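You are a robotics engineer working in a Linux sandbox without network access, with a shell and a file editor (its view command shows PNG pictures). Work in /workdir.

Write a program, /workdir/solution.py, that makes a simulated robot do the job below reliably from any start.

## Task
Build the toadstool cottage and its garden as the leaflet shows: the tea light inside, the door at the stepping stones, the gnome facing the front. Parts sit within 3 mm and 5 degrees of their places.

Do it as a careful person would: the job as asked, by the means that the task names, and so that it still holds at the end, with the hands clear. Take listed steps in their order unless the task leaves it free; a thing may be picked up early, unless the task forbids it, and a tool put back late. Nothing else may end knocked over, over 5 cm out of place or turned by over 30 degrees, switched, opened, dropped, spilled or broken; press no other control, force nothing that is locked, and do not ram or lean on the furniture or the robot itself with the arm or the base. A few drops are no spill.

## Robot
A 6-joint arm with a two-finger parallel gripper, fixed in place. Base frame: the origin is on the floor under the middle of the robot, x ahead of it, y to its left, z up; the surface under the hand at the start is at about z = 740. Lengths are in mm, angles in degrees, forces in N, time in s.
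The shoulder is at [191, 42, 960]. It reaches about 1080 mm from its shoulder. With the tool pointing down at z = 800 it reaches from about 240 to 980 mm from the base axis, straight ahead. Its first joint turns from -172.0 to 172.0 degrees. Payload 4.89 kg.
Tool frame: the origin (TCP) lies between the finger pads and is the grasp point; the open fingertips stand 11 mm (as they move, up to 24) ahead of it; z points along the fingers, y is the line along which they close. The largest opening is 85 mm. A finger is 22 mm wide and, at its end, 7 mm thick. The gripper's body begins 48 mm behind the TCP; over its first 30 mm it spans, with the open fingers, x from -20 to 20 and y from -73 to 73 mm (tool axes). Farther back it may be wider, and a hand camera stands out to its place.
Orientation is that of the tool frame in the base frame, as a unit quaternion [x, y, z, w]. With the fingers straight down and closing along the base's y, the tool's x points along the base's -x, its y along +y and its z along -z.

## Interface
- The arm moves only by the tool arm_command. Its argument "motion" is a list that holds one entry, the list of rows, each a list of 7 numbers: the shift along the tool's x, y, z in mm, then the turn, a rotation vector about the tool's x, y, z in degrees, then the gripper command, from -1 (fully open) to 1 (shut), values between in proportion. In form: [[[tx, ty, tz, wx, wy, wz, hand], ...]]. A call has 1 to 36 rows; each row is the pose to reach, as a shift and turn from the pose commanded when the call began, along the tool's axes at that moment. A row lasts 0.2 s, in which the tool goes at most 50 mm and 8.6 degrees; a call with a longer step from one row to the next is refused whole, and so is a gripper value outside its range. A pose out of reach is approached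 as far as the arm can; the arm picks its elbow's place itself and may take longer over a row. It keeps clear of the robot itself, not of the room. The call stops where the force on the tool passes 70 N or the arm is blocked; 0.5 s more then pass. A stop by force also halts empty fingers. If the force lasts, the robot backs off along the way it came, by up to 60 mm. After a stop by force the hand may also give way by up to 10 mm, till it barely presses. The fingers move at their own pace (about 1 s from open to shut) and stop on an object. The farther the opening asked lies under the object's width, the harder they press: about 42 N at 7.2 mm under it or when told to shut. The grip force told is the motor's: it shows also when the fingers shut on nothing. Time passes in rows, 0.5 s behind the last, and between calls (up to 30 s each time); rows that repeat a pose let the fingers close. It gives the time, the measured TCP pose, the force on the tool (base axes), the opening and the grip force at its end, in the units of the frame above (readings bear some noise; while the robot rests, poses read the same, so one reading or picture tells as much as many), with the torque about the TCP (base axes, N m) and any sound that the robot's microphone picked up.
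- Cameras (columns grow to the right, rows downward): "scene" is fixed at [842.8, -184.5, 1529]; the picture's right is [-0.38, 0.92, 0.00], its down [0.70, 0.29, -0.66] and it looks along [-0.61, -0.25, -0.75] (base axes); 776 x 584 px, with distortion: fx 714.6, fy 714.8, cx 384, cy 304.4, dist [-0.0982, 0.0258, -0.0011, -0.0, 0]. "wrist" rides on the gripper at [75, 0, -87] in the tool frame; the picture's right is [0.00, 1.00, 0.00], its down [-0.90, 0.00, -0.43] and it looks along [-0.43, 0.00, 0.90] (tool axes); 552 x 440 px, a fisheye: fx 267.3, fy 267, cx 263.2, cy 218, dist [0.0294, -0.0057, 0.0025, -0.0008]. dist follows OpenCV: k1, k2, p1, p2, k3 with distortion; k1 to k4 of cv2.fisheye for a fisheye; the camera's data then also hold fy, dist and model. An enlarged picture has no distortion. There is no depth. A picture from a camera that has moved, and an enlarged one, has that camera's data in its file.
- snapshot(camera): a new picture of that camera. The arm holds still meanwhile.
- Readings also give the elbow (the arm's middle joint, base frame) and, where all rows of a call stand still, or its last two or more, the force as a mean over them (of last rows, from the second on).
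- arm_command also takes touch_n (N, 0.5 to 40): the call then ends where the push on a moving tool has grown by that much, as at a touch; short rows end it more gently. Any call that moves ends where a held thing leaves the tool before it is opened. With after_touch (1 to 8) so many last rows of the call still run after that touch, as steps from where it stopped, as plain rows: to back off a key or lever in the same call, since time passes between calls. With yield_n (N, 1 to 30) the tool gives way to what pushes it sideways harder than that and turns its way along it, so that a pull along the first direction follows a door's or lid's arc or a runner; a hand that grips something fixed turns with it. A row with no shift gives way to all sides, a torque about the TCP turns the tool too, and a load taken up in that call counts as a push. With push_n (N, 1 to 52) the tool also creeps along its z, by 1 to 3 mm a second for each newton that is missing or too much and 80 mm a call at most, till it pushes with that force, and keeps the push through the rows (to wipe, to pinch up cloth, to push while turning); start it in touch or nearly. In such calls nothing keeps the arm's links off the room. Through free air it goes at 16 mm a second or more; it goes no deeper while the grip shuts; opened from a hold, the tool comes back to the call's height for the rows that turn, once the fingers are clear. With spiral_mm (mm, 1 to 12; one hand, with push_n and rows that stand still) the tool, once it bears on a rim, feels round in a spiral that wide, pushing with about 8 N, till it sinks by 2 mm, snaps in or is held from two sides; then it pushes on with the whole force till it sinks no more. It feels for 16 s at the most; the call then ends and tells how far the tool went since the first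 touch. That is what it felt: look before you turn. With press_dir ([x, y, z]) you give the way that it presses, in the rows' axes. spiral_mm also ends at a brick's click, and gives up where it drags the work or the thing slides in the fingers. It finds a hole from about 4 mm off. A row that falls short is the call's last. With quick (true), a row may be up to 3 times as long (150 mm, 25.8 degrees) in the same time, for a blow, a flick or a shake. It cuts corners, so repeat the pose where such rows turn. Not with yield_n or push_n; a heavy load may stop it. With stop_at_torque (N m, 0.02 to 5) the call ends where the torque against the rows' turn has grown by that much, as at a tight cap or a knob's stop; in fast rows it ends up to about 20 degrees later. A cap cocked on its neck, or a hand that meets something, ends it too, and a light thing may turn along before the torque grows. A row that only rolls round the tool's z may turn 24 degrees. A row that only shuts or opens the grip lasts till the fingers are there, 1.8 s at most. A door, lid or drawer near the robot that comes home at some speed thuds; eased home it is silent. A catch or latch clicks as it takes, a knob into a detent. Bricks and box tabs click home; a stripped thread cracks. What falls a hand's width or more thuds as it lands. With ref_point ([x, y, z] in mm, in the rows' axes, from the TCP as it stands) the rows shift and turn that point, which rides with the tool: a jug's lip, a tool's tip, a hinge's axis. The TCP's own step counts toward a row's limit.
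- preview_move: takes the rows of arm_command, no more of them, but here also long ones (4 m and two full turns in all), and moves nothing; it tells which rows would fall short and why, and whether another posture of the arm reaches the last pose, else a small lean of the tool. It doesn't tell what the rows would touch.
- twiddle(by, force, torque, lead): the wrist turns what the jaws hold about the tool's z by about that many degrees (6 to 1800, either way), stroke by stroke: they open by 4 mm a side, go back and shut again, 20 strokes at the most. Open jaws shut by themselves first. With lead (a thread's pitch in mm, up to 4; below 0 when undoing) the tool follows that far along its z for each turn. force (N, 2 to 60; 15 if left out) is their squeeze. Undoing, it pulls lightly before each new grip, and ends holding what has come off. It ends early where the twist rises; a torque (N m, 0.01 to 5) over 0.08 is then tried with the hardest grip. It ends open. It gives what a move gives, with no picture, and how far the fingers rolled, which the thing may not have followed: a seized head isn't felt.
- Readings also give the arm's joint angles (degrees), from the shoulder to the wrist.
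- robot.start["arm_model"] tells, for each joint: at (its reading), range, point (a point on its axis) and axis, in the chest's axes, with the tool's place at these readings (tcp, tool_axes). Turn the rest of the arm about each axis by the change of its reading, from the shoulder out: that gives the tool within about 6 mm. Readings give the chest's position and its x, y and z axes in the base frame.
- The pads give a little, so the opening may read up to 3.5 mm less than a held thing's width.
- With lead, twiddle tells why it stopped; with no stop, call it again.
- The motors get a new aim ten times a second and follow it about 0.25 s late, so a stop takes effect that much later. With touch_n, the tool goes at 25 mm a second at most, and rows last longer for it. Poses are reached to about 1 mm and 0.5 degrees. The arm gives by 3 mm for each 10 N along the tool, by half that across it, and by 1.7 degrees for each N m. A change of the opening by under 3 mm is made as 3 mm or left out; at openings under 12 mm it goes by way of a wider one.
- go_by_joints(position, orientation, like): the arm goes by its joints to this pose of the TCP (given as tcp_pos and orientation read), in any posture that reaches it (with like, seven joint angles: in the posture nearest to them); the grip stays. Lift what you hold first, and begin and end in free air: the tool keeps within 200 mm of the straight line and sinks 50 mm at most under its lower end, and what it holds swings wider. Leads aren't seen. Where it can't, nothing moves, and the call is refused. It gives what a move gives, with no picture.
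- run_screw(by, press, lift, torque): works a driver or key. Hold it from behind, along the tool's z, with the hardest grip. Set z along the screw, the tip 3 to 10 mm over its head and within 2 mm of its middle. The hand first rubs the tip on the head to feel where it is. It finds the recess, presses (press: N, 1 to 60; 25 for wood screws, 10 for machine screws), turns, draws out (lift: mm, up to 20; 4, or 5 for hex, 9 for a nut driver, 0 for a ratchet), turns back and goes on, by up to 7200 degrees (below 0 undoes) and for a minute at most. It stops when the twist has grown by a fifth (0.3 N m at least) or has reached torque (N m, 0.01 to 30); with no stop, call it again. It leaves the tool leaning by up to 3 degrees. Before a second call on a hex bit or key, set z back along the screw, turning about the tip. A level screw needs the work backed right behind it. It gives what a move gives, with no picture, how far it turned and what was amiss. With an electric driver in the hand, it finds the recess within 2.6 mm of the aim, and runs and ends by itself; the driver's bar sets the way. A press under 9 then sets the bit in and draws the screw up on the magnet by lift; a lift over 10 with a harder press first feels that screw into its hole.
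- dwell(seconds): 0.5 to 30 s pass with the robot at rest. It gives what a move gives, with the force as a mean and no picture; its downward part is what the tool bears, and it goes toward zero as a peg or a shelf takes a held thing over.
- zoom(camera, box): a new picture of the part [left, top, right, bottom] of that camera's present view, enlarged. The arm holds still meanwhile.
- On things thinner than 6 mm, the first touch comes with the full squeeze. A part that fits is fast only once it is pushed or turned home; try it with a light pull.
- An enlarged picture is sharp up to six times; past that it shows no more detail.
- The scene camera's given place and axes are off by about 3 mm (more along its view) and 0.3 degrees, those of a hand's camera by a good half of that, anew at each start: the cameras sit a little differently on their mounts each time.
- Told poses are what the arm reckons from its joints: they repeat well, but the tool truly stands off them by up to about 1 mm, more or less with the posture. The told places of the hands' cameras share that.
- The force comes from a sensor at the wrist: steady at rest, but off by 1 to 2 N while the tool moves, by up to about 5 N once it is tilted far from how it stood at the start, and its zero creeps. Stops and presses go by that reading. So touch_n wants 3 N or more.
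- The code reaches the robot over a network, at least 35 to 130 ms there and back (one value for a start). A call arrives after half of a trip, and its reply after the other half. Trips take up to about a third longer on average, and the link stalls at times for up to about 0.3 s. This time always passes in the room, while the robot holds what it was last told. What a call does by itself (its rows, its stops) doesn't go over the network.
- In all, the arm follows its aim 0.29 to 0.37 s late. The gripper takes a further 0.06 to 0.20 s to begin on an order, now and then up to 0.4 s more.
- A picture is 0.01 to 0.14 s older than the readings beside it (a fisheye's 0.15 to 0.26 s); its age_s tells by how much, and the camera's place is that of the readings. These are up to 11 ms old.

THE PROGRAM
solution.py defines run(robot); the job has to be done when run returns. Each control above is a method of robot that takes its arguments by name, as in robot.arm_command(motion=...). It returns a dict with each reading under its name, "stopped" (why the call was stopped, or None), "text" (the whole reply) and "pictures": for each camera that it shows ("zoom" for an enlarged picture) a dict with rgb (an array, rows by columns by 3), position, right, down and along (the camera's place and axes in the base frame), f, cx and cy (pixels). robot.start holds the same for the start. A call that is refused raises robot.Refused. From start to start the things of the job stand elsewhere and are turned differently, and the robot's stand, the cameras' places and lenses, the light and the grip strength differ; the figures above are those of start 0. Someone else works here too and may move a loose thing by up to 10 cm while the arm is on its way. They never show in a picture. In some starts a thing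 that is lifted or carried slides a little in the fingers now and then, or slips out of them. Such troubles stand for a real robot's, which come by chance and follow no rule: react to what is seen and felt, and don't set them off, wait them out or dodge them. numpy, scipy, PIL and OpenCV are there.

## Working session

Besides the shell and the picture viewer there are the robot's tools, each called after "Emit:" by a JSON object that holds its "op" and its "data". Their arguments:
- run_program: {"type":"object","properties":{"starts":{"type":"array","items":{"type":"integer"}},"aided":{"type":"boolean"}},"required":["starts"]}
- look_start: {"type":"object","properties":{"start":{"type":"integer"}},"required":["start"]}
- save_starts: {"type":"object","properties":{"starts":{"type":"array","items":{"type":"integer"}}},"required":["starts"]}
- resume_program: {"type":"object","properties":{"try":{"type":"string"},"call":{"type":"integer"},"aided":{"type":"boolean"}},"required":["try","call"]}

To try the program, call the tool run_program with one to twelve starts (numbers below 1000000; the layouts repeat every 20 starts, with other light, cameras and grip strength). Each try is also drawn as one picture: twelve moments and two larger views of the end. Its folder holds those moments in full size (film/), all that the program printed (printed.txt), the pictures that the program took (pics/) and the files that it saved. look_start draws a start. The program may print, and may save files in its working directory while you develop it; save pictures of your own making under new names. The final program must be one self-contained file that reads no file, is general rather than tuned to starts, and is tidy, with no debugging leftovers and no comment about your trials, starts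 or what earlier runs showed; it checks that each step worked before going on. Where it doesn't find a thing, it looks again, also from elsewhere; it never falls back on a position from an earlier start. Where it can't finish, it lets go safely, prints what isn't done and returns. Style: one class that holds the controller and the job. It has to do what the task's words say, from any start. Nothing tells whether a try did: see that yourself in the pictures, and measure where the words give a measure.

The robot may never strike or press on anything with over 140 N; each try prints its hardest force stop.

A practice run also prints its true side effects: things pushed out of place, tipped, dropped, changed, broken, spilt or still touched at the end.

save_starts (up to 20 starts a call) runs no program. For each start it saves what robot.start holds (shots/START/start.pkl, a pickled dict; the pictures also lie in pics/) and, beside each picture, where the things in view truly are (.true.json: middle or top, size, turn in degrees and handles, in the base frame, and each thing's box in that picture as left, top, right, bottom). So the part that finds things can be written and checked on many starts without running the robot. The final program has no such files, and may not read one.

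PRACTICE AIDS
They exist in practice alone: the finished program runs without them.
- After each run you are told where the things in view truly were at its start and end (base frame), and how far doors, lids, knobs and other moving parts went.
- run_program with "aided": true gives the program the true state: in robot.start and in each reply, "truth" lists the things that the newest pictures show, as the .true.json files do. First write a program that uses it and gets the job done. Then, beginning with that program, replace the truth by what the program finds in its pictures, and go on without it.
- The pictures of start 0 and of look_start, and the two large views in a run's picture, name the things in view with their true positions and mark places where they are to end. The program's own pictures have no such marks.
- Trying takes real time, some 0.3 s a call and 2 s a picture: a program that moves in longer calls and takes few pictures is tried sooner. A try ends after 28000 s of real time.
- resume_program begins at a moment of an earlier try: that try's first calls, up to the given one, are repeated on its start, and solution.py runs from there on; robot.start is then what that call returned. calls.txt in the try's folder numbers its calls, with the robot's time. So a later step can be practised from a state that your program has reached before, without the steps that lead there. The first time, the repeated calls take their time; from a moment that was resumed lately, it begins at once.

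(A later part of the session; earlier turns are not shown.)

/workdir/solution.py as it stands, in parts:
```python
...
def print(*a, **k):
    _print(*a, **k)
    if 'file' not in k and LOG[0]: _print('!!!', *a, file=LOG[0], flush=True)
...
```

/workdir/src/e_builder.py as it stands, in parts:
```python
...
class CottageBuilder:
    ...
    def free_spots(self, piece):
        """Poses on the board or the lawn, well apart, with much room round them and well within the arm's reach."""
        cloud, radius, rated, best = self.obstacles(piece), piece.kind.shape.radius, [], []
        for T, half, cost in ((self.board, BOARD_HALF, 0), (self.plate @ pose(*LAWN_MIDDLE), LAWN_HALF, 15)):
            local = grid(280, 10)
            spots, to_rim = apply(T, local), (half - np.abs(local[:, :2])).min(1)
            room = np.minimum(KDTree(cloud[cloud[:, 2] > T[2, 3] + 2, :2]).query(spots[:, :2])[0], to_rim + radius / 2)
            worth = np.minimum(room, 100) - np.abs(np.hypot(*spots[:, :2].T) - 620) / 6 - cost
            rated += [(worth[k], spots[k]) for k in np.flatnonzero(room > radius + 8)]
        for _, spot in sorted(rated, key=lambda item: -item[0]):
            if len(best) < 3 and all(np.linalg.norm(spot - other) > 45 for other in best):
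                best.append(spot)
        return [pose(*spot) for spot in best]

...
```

```bash
cd /workdir; sed -i 's/LAWN_HALF, 15)):/LAWN_HALF, 40)):/' src/e_builder.py; ./build.sh final; awk 'length>120{print FILENAME":"NR": "$0}' solution.py; python - <<'EOF'
import re,ast,builtins,symtable
s=open('/workdir/solution.py').read()
t=ast.parse(s)
for n in ast.walk(t):
    if isinstance(n,ast.FunctionDef) and len(re.findall(r'\b'+n.name+r'\b',s))<2: print('unused',n.name)
G={}; exec(compile(s,'s','exec'),G)
def walk(tb):
    for y in tb.get_symbols():
        if y.is_global() and y.is_referenced() and y.get_name() not in G and not hasattr(builtins,y.get_name()): print('undefined',tb.get_name(),y.get_name())
        if tb.get_type()=='function' and y.is_local() and not y.is_referenced() and y.get_name() not in('_','self','.0') and not any(y.get_name() in [z.get_name() for z in c.get_symbols()] for c in tb.get_children()): print('unread',tb.get_name(),y.get_name())
    for c in tb.get_children(): walk(c)
walk(symtable.symtable(s,'s','exec'))
for a in set(re.findall(r'self\.(\w+)',s)):
    if not hasattr(G['CottageBuilder'],a) and not re.search(r'self\.'+a+r'\b[^\n(]*? = ',s): print('attr',a)
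print(re.findall(r'(?i)\b(?:truth|trial|debug|open\(|start \d)\w*',s))
EOF
sed -n '/def free_spots/,/the camera$/p;/def regrip/,/def drag/p;/def make_way/,/def withdraw/p;/def carry_out/,$p' solution.py; rm -rf /tmp/src_028; cp -r src /tmp/src_028; cp solution.py /tmp/final_028.py
```

```text
1987 solution.py
unused __init__
unread lathe x
unread lathe y
unread lathe a
unread lathe grow
unread slab z0
unread slab z1
unread arch proud
unread frame_solids rim
unread fence_solids picket
unread fence_solids at
unread lying_poses centre
unread place moved
unread showing corners
unread layer points
unread grain points
unread slip upward
unread through pace
unread through turn
unread alike T
unread route level
unread bodies left_out
unread seats kind
unread free_spots worth
unread put_aside T
unread survey yaw
unread look_closely least
unread lambda v
unread kit_points spread
unread kit_chart corners
unread whereabouts others
unread whereabouts levels
unread fit middle
unread other_rests heights
unread inspect earlier
unread regrip others
unread regrip yaws
unread regrip least
unread regrip most
unread blocker boxes
unread blocker poses
unread place_of top
[]
    def free_spots(self, piece):
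        """Poses on the board or the lawn, well apart, with much room round them and well within the arm's reach."""
        cloud, radius, rated, best = self.obstacles(piece), piece.kind.shape.radius, [], []
        for T, half, cost in ((self.board, BOARD_HALF, 0), (self.plate @ pose(*LAWN_MIDDLE), LAWN_HALF, 40)):
            local = grid(280, 10)
            spots, to_rim = apply(T, local), (half - np.abs(local[:, :2])).min(1)
            room = np.minimum(KDTree(cloud[cloud[:, 2] > T[2, 3] + 2, :2]).query(spots[:, :2])[0], to_rim + radius / 2)
            worth = np.minimum(room, 100) - np.abs(np.hypot(*spots[:, :2].T) - 620) / 6 - cost
            rated += [(worth[k], spots[k]) for k in np.flatnonzero(room > radius + 8)]
        for _, spot in sorted(rated, key=lambda item: -item[0]):
            if len(best) < 3 and all(np.linalg.norm(spot - other) > 45 for other in best):
                best.append(spot)
        return [pose(*spot) for spot in best]

    def put_aside(self, piece, T):
        """The pose T, shifted onto each of the free spots."""
        return [spot @ grounded(piece.kind.shape, T) for spot in self.free_spots(piece)]

    # ---- the camera
    def regrip(self, piece):
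        """A plan that takes the piece to where it can be gripped anew, or None.

        It is stood up if possible, turned much like its goal; else it is laid down where there is room.
        """
        if not self.plan(piece, piece.at, [piece.at]):
            return None
        kind, others, spots, goals = piece.kind, self.bodies(piece), self.free_spots(piece), self.goals(piece.kind)
        slots = [T for name, T in self.slots if name in kind.slots and all(distance(T, U) > 8 for _, U in others)]
        yaws = range(0, 360, 360 // kind.turns if kind.slots and kind.turns > 1 else 30)
        stands = [T @ pose(yaw=yaw) for T in (slots if kind.slots else spots) for yaw in yaws]
        fresh = [T for T in stands if max(deviation(kind, T, piece.at)) > 20]
        for least, most in ((0, 35), (35, 95), (95, 181)):
            plan = self.plan(piece, piece.at, [T for T in fresh if least <= deviation(kind, T, goals[0])[1] < most])
            if plan:
                return plan
        rests = [*rests_from(kind, piece.at)[:3], grounded(kind.shape, piece.at)]
        for rest, spot, yaw in itertools.product(rests, spots, range(0, 360, 45)):
            place = spot @ pose(yaw=yaw) @ rest
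            plan = self.plan(piece, piece.at, [place])
            if plan and self.plan(piece, place, [*goals, *stands]):
                return plan
        return None

    def detour(self, piece):
        """A plan to grip the piece anew or, failing that, to fetch it out of a tight spot anyhow; or None."""
        plan = self.regrip(piece)
        if plan is None and lean(piece.at) > 45:
            return self.plan(piece, piece.at, self.put_aside(piece, piece.at), rough_grips)
        return plan

    def blocker(self, piece):
        """The loose piece that is most in the way of gripping this one, or None."""
        everything = self.pieces
        others = [p for p in self.loose() if p is not piece and p.at is not None]
        self.pieces = [*self.built(), piece]
        plan = self.plan(piece, piece.at, self.goals(piece.kind)) or self.detour(piece)
        self.pieces = everything
        if plan is None or not others:
            return None
        boxes, poses = hand_boxes(plan.grip.opening), [raised(piece.at @ plan.grip.hand, z) for z in (0, 20, 45)]
        gaps = [gap(apply(p.at, p.kind.shape.cloud), boxes, poses) for p in others]
        return others[np.argmin(gaps)] if min(gaps) < 4 else None

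    def drag(self, piece):
    def make_way(self, piece, views):
        """Where a piece cannot go straight to its place: sets it down anew, frees it, or moves what is in the way."""
        self.take_stock(self.kit_chart(self.survey(self.kit_points()), self.kit_points()))
        plan = self.detour(piece)
        if plan is None:
            if self.drag(piece):
                return
            name, piece = piece.kind.name, self.blocker(piece)
            if piece:
                views = self.locate(piece)
                plan = self.detour(piece)
            if plan is None:
                raise RuntimeError(f"there is no room to grip the {name}")
        self.pick(piece, plan.grip, views)
        self.set_down(plan.place)

    def withdraw(self):
    def carry_out(self, step):
        for _ in range(TRIES):
            try:
                if self.held:
                    self.set_down(self.held.origin)
                if self.plate_in_doubt:
                    self.find_plate_again()
                    self.plate_in_doubt = False
                piece = min((p for p in self.loose() if p.kind.name == step.name),
                            key=lambda p: (p.put_off, 0 if p.at is None else distance(p.at, self.plate)))
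                if self.place(piece, step):
                    step.piece = piece
                    return
            except RuntimeError as trouble:
                if self.vain_searches == SEARCHES:
                    raise
                print(f"Trying again: {trouble}.")
        raise RuntimeError(f"the {step.name} could not be put in place")


def run(robot):
    CottageBuilder(robot).run()
```

Emit:
{"op": "run_program", "data": {"starts": [2000,2001,2005,2008,2011,2014,2019]}}

```text
start 2000: the program ran to its end; ended at 1545 s after 1421 calls; force stops 0; side effects: none; picture: runs/028_start2000/film.png
truly, at the start (base frame, mm): grooved corner post middle [539.0, -424.0, 794.0], turned -180.0 degrees; grooved corner post middle [489.0, -424.0, 794.0], turned -180.0 degrees; grooved corner post middle [439.0, -424.0, 794.0], turned -180.0 degrees; grooved corner post middle [389.0, -425.0, 794.0], turned -180.0 degrees; battery tea light middle [331.0, -431.0, 764.0], turned 171.0 degrees; cream window wall middle [495.0, -550.0, 782.0], turned -180.0 degrees; cream window wall middle [495.0, -588.0, 782.0], turned -180.0 degrees; cream window wall middle [495.0, -626.0, 782.0], turned -180.0 degrees; brown door wall middle [495.0, -512.0, 782.0], turned -180.0 degrees; square ceiling frame middle [44.0, -391.0, 761.0], turned -180.0 degrees; red toadstool roof middle [52.0, -566.0, 784.0], turned -180.0 degrees; grey smoke puff middle [500.0, -391.0, 767.0], turned -116.0 degrees; fir trunk middle [539.0, -346.0, 791.0], turned -180.0 degrees; large fir tier middle [239.0, -413.0, 758.0], turned -180.0 degrees; middle fir tier middle [157.0, -413.0, 757.0], turned -180.0 degrees; top fir tier middle [157.0, -324.0, 761.0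], turned 8.0 degrees
truly, at the end (base frame, mm): grooved corner post middle [284.0, -526.0, 797.0], turned -180.0 degrees; grooved corner post middle [360.0, -526.0, 797.0], turned -180.0 degrees; grooved corner post middle [360.0, -602.0, 797.0], turned 179.0 degrees; cream window wall middle [360.0, -564.0, 798.0], turned 89.0 degrees; cream window wall middle [285.0, -564.0, 798.0], turned 90.0 degrees; brown door wall middle [322.0, -526.0, 798.0], turned 179.0 degrees; square ceiling frame middle [322.0, -564.0, 837.0], turned -180.0 degrees; red toadstool roof middle [322.0, -564.0, 871.0], turned 179.0 degrees; grey smoke puff middle [323.0, -564.0, 916.0], turned 173.0 degrees; large fir tier middle [198.0, -588.0, 795.0], turned 135.0 degrees; middle fir tier middle [198.0, -588.0, 816.0], turned 164.0 degrees; top fir tier middle [198.0, -588.0, 840.0], turned 9.0 degrees; white picket fence middle [206.0, -492.0, 774.0], turned 180.0 degrees; white picket fence middle [169.0, -526.0, 774.0], turned 90.0 degrees; blue felt gnome middle [246.0, -514.0, 785.0], turned 178.0 degrees; green garden base middle [270.0, -552.0, 756.0], turned 180.0 degrees
Trying again: the gnome slipped in the fingers.
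Trying again: the gnome does not sit right.
The cottage and its garden are built.

start 2001: the program ran to its end; ended at 1316 s after 1213 calls; force stops 0; side effects: none; picture: runs/028_start2001/film.png
truly, at the start (base frame, mm): grooved corner post middle [589.0, -524.0, 794.0], turned -180.0 degrees; grooved corner post middle [539.0, -524.0, 794.0], turned -180.0 degrees; grooved corner post middle [489.0, -524.0, 794.0], turned -180.0 degrees; grooved corner post middle [439.0, -525.0, 794.0], turned -180.0 degrees; battery tea light middle [364.0, -517.0, 764.0], turned -180.0 degrees; cream window wall middle [545.0, -650.0, 782.0], turned -180.0 degrees; cream window wall middle [545.0, -688.0, 782.0], turned -180.0 degrees; cream window wall middle [545.0, -726.0, 782.0], turned -180.0 degrees; brown door wall middle [545.0, -612.0, 782.0], turned -180.0 degrees; square ceiling frame middle [94.0, -491.0, 761.0], turned -180.0 degrees; red toadstool roof middle [121.0, -644.0, 784.0], turned -1.0 degrees; grey smoke puff middle [567.0, -570.0, 767.0], turned -132.0 degrees; fir trunk middle [589.0, -446.0, 791.0], turned -180.0 degrees; large fir tier middle [289.0, -513.0, 758.0], turned -180.0 degrees; middle fir tier middle [189.0, -437.0, 757.0], turned -142.0 degrees; top fir tier middle [261.0, -444.0, 761.0], turned 23.0 degrees
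truly, at the end (base frame, mm): grooved corner post middle [333.0, -627.0, 797.0], turned -179.0 degrees; grooved corner post middle [410.0, -627.0, 797.0], turned -180.0 degrees; grooved corner post middle [410.0, -703.0, 797.0], turned -179.0 degrees; cream window wall middle [410.0, -665.0, 798.0], turned 90.0 degrees; cream window wall middle [334.0, -665.0, 798.0], turned 91.0 degrees; brown door wall middle [372.0, -626.0, 798.0], turned 180.0 degrees; square ceiling frame middle [372.0, -665.0, 837.0], turned 180.0 degrees; red toadstool roof middle [372.0, -665.0, 871.0], turned 0.0 degrees; grey smoke puff middle [373.0, -665.0, 916.0], turned -177.0 degrees; large fir tier middle [248.0, -690.0, 795.0], turned 135.0 degrees; middle fir tier middle [249.0, -690.0, 816.0], turned -158.0 degrees; top fir tier middle [248.0, -689.0, 840.0], turned 24.0 degrees; white picket fence middle [256.0, -593.0, 774.0], turned 180.0 degrees; white picket fence middle [218.0, -627.0, 774.0], turned 91.0 degrees; blue felt gnome middle [295.0, -615.0, 785.0], turned 180.0 degrees; green garden base middle [320.0, -653.0, 756.0], turned -180.0 degrees
The cottage and its garden are built.

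start 2005: the program ran to its end; ended at 1401 s after 1304 calls; force stops 0; side effects: none; picture: runs/028_start2005/film.png
truly, at the start (base frame, mm): grooved corner post middle [589.0, -524.0, 794.0], turned -180.0 degrees; grooved corner post middle [539.0, -524.0, 794.0], turned -180.0 degrees; grooved corner post middle [489.0, -524.0, 794.0], turned -180.0 degrees; grooved corner post middle [439.0, -525.0, 794.0], turned -180.0 degrees; battery tea light middle [382.0, -489.0, 764.0], turned 15.0 degrees; cream window wall middle [545.0, -650.0, 782.0], turned -180.0 degrees; cream window wall middle [545.0, -688.0, 782.0], turned -180.0 degrees; cream window wall middle [545.0, -726.0, 782.0], turned -180.0 degrees; brown door wall middle [545.0, -612.0, 782.0], turned -180.0 degrees; square ceiling frame middle [94.0, -491.0, 761.0], turned -180.0 degrees; red toadstool roof middle [102.0, -666.0, 784.0], turned -180.0 degrees; grey smoke puff middle [551.0, -488.0, 767.0], turned -51.0 degrees; fir trunk middle [589.0, -446.0, 791.0], turned -180.0 degrees; large fir tier middle [289.0, -513.0, 758.0], turned -180.0 degrees; middle fir tier middle [207.0, -513.0, 757.0], turned -180.0 degrees; top fir tier middle [346.0, -401.0, 761.0], turned 164.0 degrees
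truly, at the end (base frame, mm): grooved corner post middle [334.0, -626.0, 797.0], turned 179.0 degrees; grooved corner post middle [410.0, -627.0, 797.0], turned -179.0 degrees; grooved corner post middle [410.0, -703.0, 797.0], turned 180.0 degrees; cream window wall middle [410.0, -665.0, 798.0], turned 90.0 degrees; cream window wall middle [334.0, -664.0, 798.0], turned 90.0 degrees; brown door wall middle [372.0, -627.0, 798.0], turned 179.0 degrees; square ceiling frame middle [372.0, -665.0, 837.0], turned 180.0 degrees; red toadstool roof middle [373.0, -665.0, 871.0], turned 179.0 degrees; grey smoke puff middle [374.0, -665.0, 916.0], turned 176.0 degrees; large fir tier middle [249.0, -689.0, 795.0], turned 135.0 degrees; middle fir tier middle [249.0, -688.0, 816.0], turned 165.0 degrees; top fir tier middle [248.0, -689.0, 840.0], turned 179.0 degrees; white picket fence middle [256.0, -593.0, 774.0], turned 180.0 degrees; white picket fence middle [219.0, -626.0, 774.0], turned 90.0 degrees; blue felt gnome middle [296.0, -614.0, 785.0], turned 179.0 degrees; green garden base middle [320.0, -652.0, 756.0], turned 180.0 degrees
Trying again: the gnome does not sit right.
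The cottage and its garden are built.

start 2008: the program ran to its end; ended at 1382 s after 1212 calls; force stops 0; side effects: none; picture: runs/028_start2008/film.png
truly, at the start (base frame, mm): grooved corner post middle [589.0, -524.0, 794.0], turned -180.0 degrees; grooved corner post middle [539.0, -524.0, 794.0], turned -180.0 degrees; grooved corner post middle [489.0, -524.0, 794.0], turned -180.0 degrees; grooved corner post middle [439.0, -525.0, 794.0], turned -180.0 degrees; battery tea light middle [364.0, -517.0, 764.0], turned -180.0 degrees; cream window wall middle [545.0, -650.0, 782.0], turned -180.0 degrees; cream window wall middle [545.0, -688.0, 782.0], turned -180.0 degrees; cream window wall middle [545.0, -726.0, 782.0], turned -180.0 degrees; brown door wall middle [545.0, -612.0, 782.0], turned -180.0 degrees; square ceiling frame middle [94.0, -491.0, 761.0], turned -180.0 degrees; red toadstool roof middle [102.0, -666.0, 784.0], turned -180.0 degrees; grey smoke puff middle [447.0, -474.0, 767.0], turned 146.0 degrees; fir trunk middle [589.0, -446.0, 791.0], turned -180.0 degrees; large fir tier middle [289.0, -513.0, 758.0], turned -180.0 degrees; middle fir tier middle [221.0, -435.0, 757.0], turned -101.0 degrees; top fir tier middle [333.0, -402.0, 761.0], turned 75.0 degrees
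truly, at the end (base frame, mm): grooved corner post middle [334.0, -627.0, 797.0], turned -180.0 degrees; grooved corner post middle [410.0, -626.0, 797.0], turned -180.0 degrees; grooved corner post middle [410.0, -703.0, 797.0], turned -179.0 degrees; cream window wall middle [410.0, -665.0, 798.0], turned 90.0 degrees; cream window wall middle [334.0, -665.0, 798.0], turned 90.0 degrees; brown door wall middle [372.0, -626.0, 798.0], turned -179.0 degrees; square ceiling frame middle [372.0, -665.0, 837.0], turned -180.0 degrees; red toadstool roof middle [372.0, -665.0, 871.0], turned -180.0 degrees; grey smoke puff middle [372.0, -665.0, 916.0], turned 176.0 degrees; large fir tier middle [248.0, -689.0, 795.0], turned 135.0 degrees; middle fir tier middle [248.0, -689.0, 816.0], turned -116.0 degrees; top fir tier middle [248.0, -689.0, 840.0], turned 75.0 degrees; white picket fence middle [256.0, -593.0, 774.0], turned -180.0 degrees; white picket fence middle [219.0, -627.0, 774.0], turned 90.0 degrees; blue felt gnome middle [295.0, -614.0, 785.0], turned 180.0 degrees; green garden base middle [320.0, -653.0, 756.0], turned -180.0 degrees
The cottage and its garden are built.

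start 2011: the program ran to its end; ended at 1552 s after 1301 calls; force stops 0; side effects: none; picture: runs/028_start2011/film.png
truly, at the start (base frame, mm): grooved corner post middle [539.0, -574.0, 794.0], turned -180.0 degrees; grooved corner post middle [489.0, -574.0, 794.0], turned -180.0 degrees; grooved corner post middle [439.0, -574.0, 794.0], turned -180.0 degrees; grooved corner post middle [389.0, -575.0, 794.0], turned -180.0 degrees; battery tea light middle [314.0, -567.0, 764.0], turned -180.0 degrees; cream window wall middle [495.0, -700.0, 782.0], turned -180.0 degrees; cream window wall middle [495.0, -738.0, 782.0], turned -180.0 degrees; cream window wall middle [495.0, -776.0, 782.0], turned -180.0 degrees; brown door wall middle [495.0, -662.0, 782.0], turned -180.0 degrees; square ceiling frame middle [44.0, -541.0, 761.0], turned -180.0 degrees; red toadstool roof middle [52.0, -716.0, 784.0], turned -180.0 degrees; grey smoke puff middle [565.0, -607.0, 767.0], turned -79.0 degrees; fir trunk middle [539.0, -496.0, 791.0], turned -180.0 degrees; large fir tier middle [239.0, -563.0, 758.0], turned -180.0 degrees; middle fir tier middle [147.0, -507.0, 757.0], turned -175.0 degrees; top fir tier middle [234.0, -503.0, 761.0], turned -5.0 degrees
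truly, at the end (base frame, mm): grooved corner post middle [284.0, -677.0, 797.0], turned 180.0 degrees; grooved corner post middle [360.0, -677.0, 797.0], turned -179.0 degrees; grooved corner post middle [284.0, -753.0, 797.0], turned -180.0 degrees; cream window wall middle [284.0, -716.0, 798.0], turned 90.0 degrees; brown door wall middle [322.0, -677.0, 798.0], turned 180.0 degrees; square ceiling frame middle [322.0, -715.0, 837.0], turned -180.0 degrees; red toadstool roof middle [323.0, -715.0, 871.0], turned -180.0 degrees; grey smoke puff middle [323.0, -715.0, 916.0], turned -176.0 degrees; large fir tier middle [198.0, -740.0, 795.0], turned 136.0 degrees; middle fir tier middle [197.0, -739.0, 816.0], turned 162.0 degrees; top fir tier middle [198.0, -739.0, 840.0], turned -20.0 degrees; white picket fence middle [205.0, -643.0, 774.0], turned 180.0 degrees; white picket fence middle [168.0, -677.0, 774.0], turned 90.0 degrees; blue felt gnome middle [246.0, -665.0, 785.0], turned 177.0 degrees; green garden base middle [270.0, -703.0, 756.0], turned -180.0 degrees; cottage project board middle [270.0, -735.0, 751.0], turned -180.0 degrees
The cottage and its garden are built.

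start 2014: the program ran to its end; ended at 1343 s after 1183 calls; force stops 0; side effects: none; picture: runs/028_start2014/film.png
truly, at the start (base frame, mm): grooved corner post middle [589.0, -574.0, 794.0], turned -180.0 degrees; grooved corner post middle [539.0, -574.0, 794.0], turned -180.0 degrees; grooved corner post middle [489.0, -574.0, 794.0], turned -180.0 degrees; grooved corner post middle [439.0, -575.0, 794.0], turned -180.0 degrees; battery tea light middle [359.0, -545.0, 764.0], turned 77.0 degrees; cream window wall middle [545.0, -700.0, 782.0], turned -180.0 degrees; cream window wall middle [545.0, -738.0, 782.0], turned -180.0 degrees; cream window wall middle [545.0, -776.0, 782.0], turned -180.0 degrees; brown door wall middle [545.0, -662.0, 782.0], turned -180.0 degrees; square ceiling frame middle [94.0, -541.0, 761.0], turned -180.0 degrees; red toadstool roof middle [102.0, -716.0, 784.0], turned -180.0 degrees; grey smoke puff middle [591.0, -461.0, 767.0], turned 50.0 degrees; fir trunk middle [589.0, -496.0, 791.0], turned -180.0 degrees; large fir tier middle [289.0, -563.0, 758.0], turned -180.0 degrees; middle fir tier middle [207.0, -563.0, 757.0], turned -180.0 degrees; top fir tier middle [216.0, -469.0, 761.0], turned -134.0 degrees
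truly, at the end (base frame, mm): grooved corner post middle [334.0, -677.0, 797.0], turned -179.0 degrees; grooved corner post middle [410.0, -677.0, 797.0], turned 180.0 degrees; grooved corner post middle [334.0, -753.0, 797.0], turned -179.0 degrees; grooved corner post middle [410.0, -753.0, 797.0], turned 179.0 degrees; cream window wall middle [410.0, -715.0, 798.0], turned 90.0 degrees; cream window wall middle [334.0, -716.0, 798.0], turned 89.0 degrees; brown door wall middle [372.0, -677.0, 798.0], turned -180.0 degrees; square ceiling frame middle [372.0, -715.0, 837.0], turned -180.0 degrees; red toadstool roof middle [372.0, -715.0, 871.0], turned 180.0 degrees; grey smoke puff middle [373.0, -715.0, 916.0], turned 178.0 degrees; large fir tier middle [247.0, -740.0, 795.0], turned 135.0 degrees; middle fir tier middle [248.0, -740.0, 816.0], turned 165.0 degrees; top fir tier middle [248.0, -740.0, 840.0], turned -134.0 degrees; white picket fence middle [256.0, -644.0, 774.0], turned -180.0 degrees; white picket fence middle [219.0, -677.0, 774.0], turned 90.0 degrees; blue felt gnome middle [296.0, -665.0, 785.0], turned -179.0 degrees
The cottage and its garden are built.

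start 2019: the program ran to its end; ended at 1631 s after 1339 calls; force stops 0; side effects: none; picture: runs/028_start2019/film.png
truly, at the start (base frame, mm): grooved corner post middle [539.0, -474.0, 794.0], turned -180.0 degrees; grooved corner post middle [489.0, -474.0, 794.0], turned -180.0 degrees; grooved corner post middle [439.0, -474.0, 794.0], turned -180.0 degrees; grooved corner post middle [389.0, -475.0, 794.0], turned -180.0 degrees; battery tea light middle [332.0, -452.0, 764.0], turned 126.0 degrees; cream window wall middle [495.0, -600.0, 782.0], turned -180.0 degrees; cream window wall middle [495.0, -638.0, 782.0], turned -180.0 degrees; cream window wall middle [495.0, -676.0, 782.0], turned -180.0 degrees; brown door wall middle [495.0, -562.0, 782.0], turned -180.0 degrees; square ceiling frame middle [44.0, -441.0, 761.0], turned -180.0 degrees; red toadstool roof middle [52.0, -616.0, 784.0], turned -180.0 degrees; grey smoke puff middle [593.0, -552.0, 748.0], turned 94.0 degrees; fir trunk middle [539.0, -396.0, 791.0], turned -180.0 degrees; large fir tier middle [245.0, -477.0, 758.0], turned 86.0 degrees; middle fir tier middle [158.0, -451.0, 757.0], turned 101.0 degrees; top fir tier middle [297.0, -347.0, 761.0], turned 70.0 degrees
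truly, at the end (base frame, mm): grooved corner post middle [284.0, -577.0, 797.0], turned -180.0 degrees; grooved corner post middle [360.0, -576.0, 797.0], turned -180.0 degrees; grooved corner post middle [284.0, -653.0, 797.0], turned 180.0 degrees; grooved corner post middle [360.0, -652.0, 797.0], turned -179.0 degrees; cream window wall middle [360.0, -615.0, 798.0], turned 91.0 degrees; cream window wall middle [284.0, -615.0, 798.0], turned 90.0 degrees; brown door wall middle [321.0, -577.0, 798.0], turned 180.0 degrees; red toadstool roof middle [321.0, -614.0, 871.0], turned -180.0 degrees; grey smoke puff middle [322.0, -614.0, 916.0], turned -180.0 degrees; large fir tier middle [197.0, -639.0, 795.0], turned 41.0 degrees; middle fir tier middle [197.0, -639.0, 816.0], turned 86.0 degrees; top fir tier middle [197.0, -638.0, 840.0], turned 55.0 degrees; white picket fence middle [206.0, -543.0, 774.0], turned -180.0 degrees; white picket fence middle [168.0, -577.0, 774.0], turned 90.0 degrees; blue felt gnome middle [246.0, -564.0, 785.0], turned 176.0 degrees; green garden base middle [270.0, -602.0, 756.0], turned -180.0 degrees
Trying again: the window wall slipped in the fingers.
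The cottage and its garden are built.
```

```bash
cd /workdir; cmp solution.py /tmp/final_028.py && echo same; wc -l solution.py; ls runs | tail -20
```

```text
same
1987 solution.py
025_start1006
025_start1009
025_start1011
025_start1012
025_start1019
026_start103
026_start107
026_start113
026_start114
026_start116
026_start91
027_start107
027_start113
028_start2000
028_start2001
028_start2005
028_start2008
028_start2011
028_start2014
028_start2019
```

Emit:
{"op": "run_program", "data": {"starts": [2002,2003,2007,2010,2012,2013,2017]}}

```text
start 2002: the program ran to its end; ended at 1375 s after 1211 calls; force stops 0; side effects: none; picture: runs/029_start2002/film.png
truly, at the start (base frame, mm): grooved corner post middle [539.0, -574.0, 794.0], turned -180.0 degrees; grooved corner post middle [489.0, -574.0, 794.0], turned -180.0 degrees; grooved corner post middle [439.0, -574.0, 794.0], turned -180.0 degrees; grooved corner post middle [389.0, -575.0, 794.0], turned -180.0 degrees; battery tea light middle [314.0, -567.0, 764.0], turned -180.0 degrees; cream window wall middle [495.0, -700.0, 782.0], turned -180.0 degrees; cream window wall middle [495.0, -738.0, 782.0], turned -180.0 degrees; cream window wall middle [495.0, -776.0, 782.0], turned -180.0 degrees; brown door wall middle [495.0, -662.0, 782.0], turned -180.0 degrees; square ceiling frame middle [44.0, -541.0, 761.0], turned -180.0 degrees; red toadstool roof middle [52.0, -716.0, 784.0], turned -180.0 degrees; grey smoke puff middle [560.0, -613.0, 767.0], turned -35.0 degrees; fir trunk middle [539.0, -496.0, 791.0], turned -180.0 degrees; large fir tier middle [239.0, -563.0, 758.0], turned -180.0 degrees; middle fir tier middle [167.0, -477.0, 757.0], turned 114.0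 degrees; top fir tier middle [451.0, -448.0, 761.0], turned 74.0 degrees
truly, at the end (base frame, mm): grooved corner post middle [284.0, -676.0, 797.0], turned 179.0 degrees; grooved corner post middle [360.0, -677.0, 797.0], turned -180.0 degrees; grooved corner post middle [360.0, -752.0, 797.0], turned 180.0 degrees; cream window wall middle [360.0, -715.0, 798.0], turned 90.0 degrees; cream window wall middle [283.0, -714.0, 798.0], turned 90.0 degrees; brown door wall middle [322.0, -677.0, 798.0], turned 180.0 degrees; square ceiling frame middle [322.0, -714.0, 837.0], turned 180.0 degrees; red toadstool roof middle [322.0, -714.0, 871.0], turned 180.0 degrees; grey smoke puff middle [322.0, -714.0, 916.0], turned 178.0 degrees; large fir tier middle [198.0, -739.0, 795.0], turned 135.0 degrees; middle fir tier middle [197.0, -739.0, 816.0], turned 99.0 degrees; top fir tier middle [198.0, -739.0, 840.0], turned 44.0 degrees; white picket fence middle [206.0, -643.0, 774.0], turned -180.0 degrees; white picket fence middle [169.0, -676.0, 774.0], turned 90.0 degrees; blue felt gnome middle [246.0, -664.0, 785.0], turned 177.0 degrees; green garden base middle [270.0, -702.0, 756.0], turned 180.0 degrees
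The cottage and its garden are built.

start 2003: the program ran to its end; ended at 1362 s after 1268 calls; force stops 0; side effects: none; picture: runs/029_start2003/film.png
truly, at the start (base frame, mm): grooved corner post middle [489.0, -624.0, 794.0], turned -180.0 degrees; grooved corner post middle [439.0, -624.0, 794.0], turned -180.0 degrees; grooved corner post middle [389.0, -624.0, 794.0], turned -180.0 degrees; grooved corner post middle [339.0, -625.0, 794.0], turned -180.0 degrees; battery tea light middle [264.0, -617.0, 764.0], turned -180.0 degrees; cream window wall middle [445.0, -750.0, 782.0], turned -180.0 degrees; cream window wall middle [445.0, -788.0, 782.0], turned -180.0 degrees; cream window wall middle [445.0, -826.0, 782.0], turned -180.0 degrees; brown door wall middle [445.0, -712.0, 782.0], turned -180.0 degrees; square ceiling frame middle [-6.0, -591.0, 761.0], turned -180.0 degrees; red toadstool roof middle [2.0, -766.0, 784.0], turned -180.0 degrees; grey smoke puff middle [439.0, -590.0, 767.0], turned -173.0 degrees; fir trunk middle [489.0, -546.0, 791.0], turned -180.0 degrees; large fir tier middle [189.0, -613.0, 758.0], turned -180.0 degrees; middle fir tier middle [84.0, -518.0, 757.0], turned 89.0 degrees; top fir tier middle [347.0, -505.0, 761.0], turned 93.0 degrees
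truly, at the end (base frame, mm): grooved corner post middle [234.0, -727.0, 797.0], turned 180.0 degrees; grooved corner post middle [310.0, -726.0, 797.0], turned 179.0 degrees; grooved corner post middle [234.0, -803.0, 797.0], turned -180.0 degrees; grooved corner post middle [310.0, -803.0, 797.0], turned 180.0 degrees; cream window wall middle [310.0, -765.0, 798.0], turned 90.0 degrees; cream window wall middle [234.0, -765.0, 798.0], turned 90.0 degrees; brown door wall middle [272.0, -726.0, 798.0], turned -179.0 degrees; square ceiling frame middle [272.0, -764.0, 837.0], turned -180.0 degrees; red toadstool roof middle [271.0, -764.0, 871.0], turned -180.0 degrees; grey smoke puff middle [272.0, -764.0, 916.0], turned 179.0 degrees; large fir tier middle [148.0, -789.0, 795.0], turned 150.0 degrees; middle fir tier middle [148.0, -790.0, 816.0], turned 74.0 degrees; top fir tier middle [148.0, -789.0, 840.0], turned 92.0 degrees; white picket fence middle [156.0, -693.0, 774.0], turned -180.0 degrees; white picket fence middle [119.0, -727.0, 774.0], turned 90.0 degrees; blue felt gnome middle [196.0, -715.0, 785.0], turned -180.0 degrees
Trying again: the fence slipped in the fingers.
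The cottage and its garden are built.

start 2007: the program ran to its end; ended at 1371 s after 1257 calls; force stops 0; side effects: none; picture: runs/029_start2007/film.png
truly, at the start (base frame, mm): grooved corner post middle [589.0, -524.0, 794.0], turned -180.0 degrees; grooved corner post middle [539.0, -524.0, 794.0], turned -180.0 degrees; grooved corner post middle [489.0, -524.0, 794.0], turned -180.0 degrees; grooved corner post middle [439.0, -525.0, 794.0], turned -180.0 degrees; battery tea light middle [364.0, -517.0, 764.0], turned -180.0 degrees; cream window wall middle [545.0, -650.0, 782.0], turned -180.0 degrees; cream window wall middle [545.0, -688.0, 782.0], turned -180.0 degrees; cream window wall middle [545.0, -726.0, 782.0], turned -180.0 degrees; brown door wall middle [545.0, -612.0, 782.0], turned -180.0 degrees; square ceiling frame middle [94.0, -491.0, 761.0], turned -180.0 degrees; red toadstool roof middle [102.0, -666.0, 784.0], turned -180.0 degrees; grey smoke puff middle [462.0, -570.0, 767.0], turned 114.0 degrees; fir trunk middle [589.0, -446.0, 791.0], turned -180.0 degrees; large fir tier middle [278.0, -516.0, 758.0], turned -82.0 degrees; middle fir tier middle [207.0, -513.0, 757.0], turned -180.0 degrees; top fir tier middle [226.0, -423.0, 761.0], turned 104.0 degrees
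truly, at the end (base frame, mm): grooved corner post middle [333.0, -628.0, 797.0], turned -180.0 degrees; grooved corner post middle [409.0, -627.0, 797.0], turned 179.0 degrees; grooved corner post middle [410.0, -703.0, 797.0], turned -180.0 degrees; cream window wall middle [409.0, -665.0, 798.0], turned 91.0 degrees; cream window wall middle [334.0, -666.0, 798.0], turned 91.0 degrees; brown door wall middle [371.0, -627.0, 798.0], turned -179.0 degrees; square ceiling frame middle [371.0, -666.0, 837.0], turned -179.0 degrees; red toadstool roof middle [371.0, -666.0, 871.0], turned -180.0 degrees; grey smoke puff middle [371.0, -666.0, 916.0], turned 180.0 degrees; large fir tier middle [247.0, -691.0, 795.0], turned -96.0 degrees; middle fir tier middle [248.0, -690.0, 816.0], turned 166.0 degrees; top fir tier middle [247.0, -690.0, 840.0], turned 119.0 degrees; white picket fence middle [255.0, -594.0, 774.0], turned -180.0 degrees; white picket fence middle [218.0, -629.0, 774.0], turned 90.0 degrees; blue felt gnome middle [295.0, -616.0, 785.0], turned -180.0 degrees; green garden base middle [319.0, -654.0, 756.0], turned -180.0 degrees
Trying again: the gnome does not sit right.
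The cottage and its garden are built.

start 2010: the program ran to its end; ended at 1362 s after 1351 calls; force stops 0; side effects: none; picture: runs/029_start2010/film.png
truly, at the start (base frame, mm): grooved corner post middle [489.0, -474.0, 794.0], turned -180.0 degrees; grooved corner post middle [439.0, -474.0, 794.0], turned -180.0 degrees; grooved corner post middle [389.0, -474.0, 794.0], turned -180.0 degrees; grooved corner post middle [339.0, -475.0, 794.0], turned -180.0 degrees; battery tea light middle [281.0, -464.0, 764.0], turned -19.0 degrees; cream window wall middle [445.0, -600.0, 782.0], turned -180.0 degrees; cream window wall middle [445.0, -638.0, 782.0], turned -180.0 degrees; cream window wall middle [445.0, -676.0, 782.0], turned -180.0 degrees; brown door wall middle [445.0, -562.0, 782.0], turned -180.0 degrees; square ceiling frame middle [-6.0, -441.0, 761.0], turned -180.0 degrees; red toadstool roof middle [13.0, -598.0, 784.0], turned -180.0 degrees; grey smoke puff middle [332.0, -434.0, 767.0], turned -5.0 degrees; fir trunk middle [489.0, -396.0, 791.0], turned -180.0 degrees; large fir tier middle [102.0, -484.0, 758.0], turned -98.0 degrees; middle fir tier middle [161.0, -392.0, 757.0], turned 132.0 degrees; top fir tier middle [241.0, -350.0, 761.0], turned 73.0 degrees
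truly, at the end (base frame, mm): grooved corner post middle [234.0, -576.0, 797.0], turned -180.0 degrees; grooved corner post middle [310.0, -577.0, 797.0], turned 180.0 degrees; grooved corner post middle [234.0, -653.0, 797.0], turned -180.0 degrees; cream window wall middle [234.0, -615.0, 798.0], turned 90.0 degrees; brown door wall middle [272.0, -576.0, 798.0], turned 180.0 degrees; square ceiling frame middle [272.0, -615.0, 837.0], turned 180.0 degrees; red toadstool roof middle [272.0, -614.0, 871.0], turned -180.0 degrees; grey smoke puff middle [273.0, -614.0, 916.0], turned -179.0 degrees; large fir tier middle [149.0, -639.0, 795.0], turned -98.0 degrees; middle fir tier middle [149.0, -639.0, 816.0], turned 117.0 degrees; top fir tier middle [149.0, -639.0, 840.0], turned 58.0 degrees; white picket fence middle [156.0, -543.0, 774.0], turned 179.0 degrees; white picket fence middle [119.0, -577.0, 774.0], turned 90.0 degrees; blue felt gnome middle [196.0, -565.0, 785.0], turned -179.0 degrees; green garden base middle [220.0, -603.0, 756.0], turned -180.0 degrees; cottage project board middle [220.0, -635.0, 751.0], turned -180.0 degrees
The cottage and its garden are built.

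start 2012: the program ran to its end; ended at 1473 s after 1287 calls; force stops 0; side effects: none; picture: runs/029_start2012/film.png
truly, at the start (base frame, mm): grooved corner post middle [589.0, -524.0, 794.0], turned -180.0 degrees; grooved corner post middle [539.0, -524.0, 794.0], turned -180.0 degrees; grooved corner post middle [489.0, -524.0, 794.0], turned -180.0 degrees; grooved corner post middle [439.0, -525.0, 794.0], turned -180.0 degrees; battery tea light middle [383.0, -498.0, 764.0], turned -83.0 degrees; cream window wall middle [545.0, -650.0, 782.0], turned -180.0 degrees; cream window wall middle [545.0, -688.0, 782.0], turned -180.0 degrees; cream window wall middle [545.0, -726.0, 782.0], turned -180.0 degrees; brown door wall middle [545.0, -612.0, 782.0], turned -180.0 degrees; square ceiling frame middle [94.0, -491.0, 761.0], turned -180.0 degrees; red toadstool roof middle [102.0, -666.0, 784.0], turned -180.0 degrees; grey smoke puff middle [632.0, -416.0, 760.0], turned -38.0 degrees; fir trunk middle [589.0, -446.0, 791.0], turned -180.0 degrees; large fir tier middle [289.0, -513.0, 758.0], turned -180.0 degrees; middle fir tier middle [257.0, -422.0, 757.0], turned 12.0 degrees; top fir tier middle [468.0, -624.0, 761.0], turned 89.0 degrees
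truly, at the end (base frame, mm): grooved corner post middle [333.0, -627.0, 797.0], turned 179.0 degrees; grooved corner post middle [409.0, -627.0, 797.0], turned -180.0 degrees; grooved corner post middle [410.0, -703.0, 797.0], turned -179.0 degrees; cream window wall middle [410.0, -665.0, 798.0], turned 90.0 degrees; cream window wall middle [334.0, -665.0, 798.0], turned 90.0 degrees; brown door wall middle [371.0, -627.0, 798.0], turned -179.0 degrees; square ceiling frame middle [371.0, -665.0, 837.0], turned -180.0 degrees; red toadstool roof middle [372.0, -665.0, 871.0], turned -180.0 degrees; grey smoke puff middle [372.0, -665.0, 916.0], turned -179.0 degrees; large fir tier middle [248.0, -689.0, 795.0], turned 135.0 degrees; middle fir tier middle [248.0, -690.0, 816.0], turned -3.0 degrees; top fir tier middle [249.0, -689.0, 840.0], turned 60.0 degrees; white picket fence middle [255.0, -593.0, 774.0], turned -180.0 degrees; white picket fence middle [218.0, -627.0, 774.0], turned 90.0 degrees; blue felt gnome middle [295.0, -615.0, 785.0], turned -180.0 degrees; green garden base middle [320.0, -653.0, 756.0], turned -180.0 degrees
Trying again: the top fir tier slipped in the fingers.
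The cottage and its garden are built.

start 2013: the program ran to its end; ended at 1304 s after 1176 calls; force stops 0; side effects: none; picture: runs/029_start2013/film.png
truly, at the start (base frame, mm): grooved corner post middle [539.0, -524.0, 794.0], turned -180.0 degrees; grooved corner post middle [489.0, -524.0, 794.0], turned -180.0 degrees; grooved corner post middle [439.0, -524.0, 794.0], turned -180.0 degrees; grooved corner post middle [389.0, -525.0, 794.0], turned -180.0 degrees; battery tea light middle [320.0, -533.0, 764.0], turned -168.0 degrees; cream window wall middle [495.0, -650.0, 782.0], turned -180.0 degrees; cream window wall middle [495.0, -688.0, 782.0], turned -180.0 degrees; cream window wall middle [495.0, -726.0, 782.0], turned -180.0 degrees; brown door wall middle [495.0, -612.0, 782.0], turned -180.0 degrees; square ceiling frame middle [44.0, -491.0, 761.0], turned -180.0 degrees; red toadstool roof middle [52.0, -666.0, 784.0], turned -180.0 degrees; grey smoke puff middle [543.0, -561.0, 767.0], turned 23.0 degrees; fir trunk middle [539.0, -446.0, 791.0], turned -180.0 degrees; large fir tier middle [239.0, -513.0, 758.0], turned -180.0 degrees; middle fir tier middle [157.0, -513.0, 757.0], turned -180.0 degrees; top fir tier middle [226.0, -414.0, 761.0], turned 33.0 degrees
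truly, at the end (base frame, mm): grooved corner post middle [283.0, -627.0, 797.0], turned -179.0 degrees; grooved corner post middle [360.0, -626.0, 797.0], turned 180.0 degrees; grooved corner post middle [359.0, -703.0, 797.0], turned 179.0 degrees; cream window wall middle [360.0, -665.0, 798.0], turned 90.0 degrees; cream window wall middle [283.0, -665.0, 798.0], turned 90.0 degrees; brown door wall middle [322.0, -627.0, 798.0], turned -180.0 degrees; square ceiling frame middle [321.0, -665.0, 837.0], turned -180.0 degrees; red toadstool roof middle [322.0, -664.0, 871.0], turned -180.0 degrees; grey smoke puff middle [322.0, -664.0, 916.0], turned 176.0 degrees; large fir tier middle [197.0, -689.0, 795.0], turned 135.0 degrees; middle fir tier middle [197.0, -689.0, 816.0], turned 165.0 degrees; top fir tier middle [197.0, -689.0, 840.0], turned -27.0 degrees; white picket fence middle [205.0, -593.0, 774.0], turned -180.0 degrees; white picket fence middle [168.0, -627.0, 774.0], turned 90.0 degrees; blue felt gnome middle [246.0, -615.0, 785.0], turned -179.0 degrees; green garden base middle [270.0, -653.0, 756.0], turned -180.0 degrees
The cottage and its garden are built.

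start 2017: the program ran to its end; ended at 1391 s after 1165 calls; force stops 0; side effects: none; picture: runs/029_start2017/film.png
truly, at the start (base frame, mm): grooved corner post middle [589.0, -474.0, 794.0], turned -180.0 degrees; grooved corner post middle [539.0, -474.0, 794.0], turned -180.0 degrees; grooved corner post middle [489.0, -474.0, 794.0], turned -180.0 degrees; grooved corner post middle [439.0, -475.0, 794.0], turned -180.0 degrees; battery tea light middle [364.0, -467.0, 764.0], turned -180.0 degrees; cream window wall middle [545.0, -600.0, 782.0], turned -180.0 degrees; cream window wall middle [545.0, -638.0, 782.0], turned -180.0 degrees; cream window wall middle [545.0, -676.0, 782.0], turned -180.0 degrees; brown door wall middle [545.0, -562.0, 782.0], turned -180.0 degrees; square ceiling frame middle [94.0, -441.0, 761.0], turned -180.0 degrees; red toadstool roof middle [102.0, -616.0, 784.0], turned -180.0 degrees; grey smoke puff middle [434.0, -434.0, 767.0], turned -141.0 degrees; fir trunk middle [589.0, -396.0, 791.0], turned -180.0 degrees; large fir tier middle [289.0, -463.0, 758.0], turned -180.0 degrees; middle fir tier middle [207.0, -463.0, 757.0], turned -180.0 degrees; top fir tier middle [210.0, -364.0, 761.0], turned 87.0 degrees
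truly, at the end (base frame, mm): grooved corner post middle [334.0, -577.0, 797.0], turned -180.0 degrees; grooved corner post middle [410.0, -577.0, 797.0], turned 180.0 degrees; grooved corner post middle [410.0, -653.0, 797.0], turned -180.0 degrees; cream window wall middle [410.0, -615.0, 798.0], turned 90.0 degrees; cream window wall middle [334.0, -616.0, 798.0], turned 89.0 degrees; brown door wall middle [372.0, -577.0, 798.0], turned -179.0 degrees; square ceiling frame middle [372.0, -615.0, 837.0], turned -180.0 degrees; red toadstool roof middle [372.0, -615.0, 871.0], turned -179.0 degrees; grey smoke puff middle [373.0, -615.0, 916.0], turned -179.0 degrees; large fir tier middle [247.0, -639.0, 795.0], turned 136.0 degrees; middle fir tier middle [247.0, -638.0, 816.0], turned 166.0 degrees; top fir tier middle [248.0, -639.0, 840.0], turned 87.0 degrees; white picket fence middle [256.0, -543.0, 774.0], turned -180.0 degrees; white picket fence middle [218.0, -577.0, 774.0], turned 90.0 degrees; blue felt gnome middle [296.0, -565.0, 785.0], turned 180.0 degrees; green garden base middle [320.0, -603.0, 756.0], turned -180.0 degrees
The cottage and its garden are built.
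```

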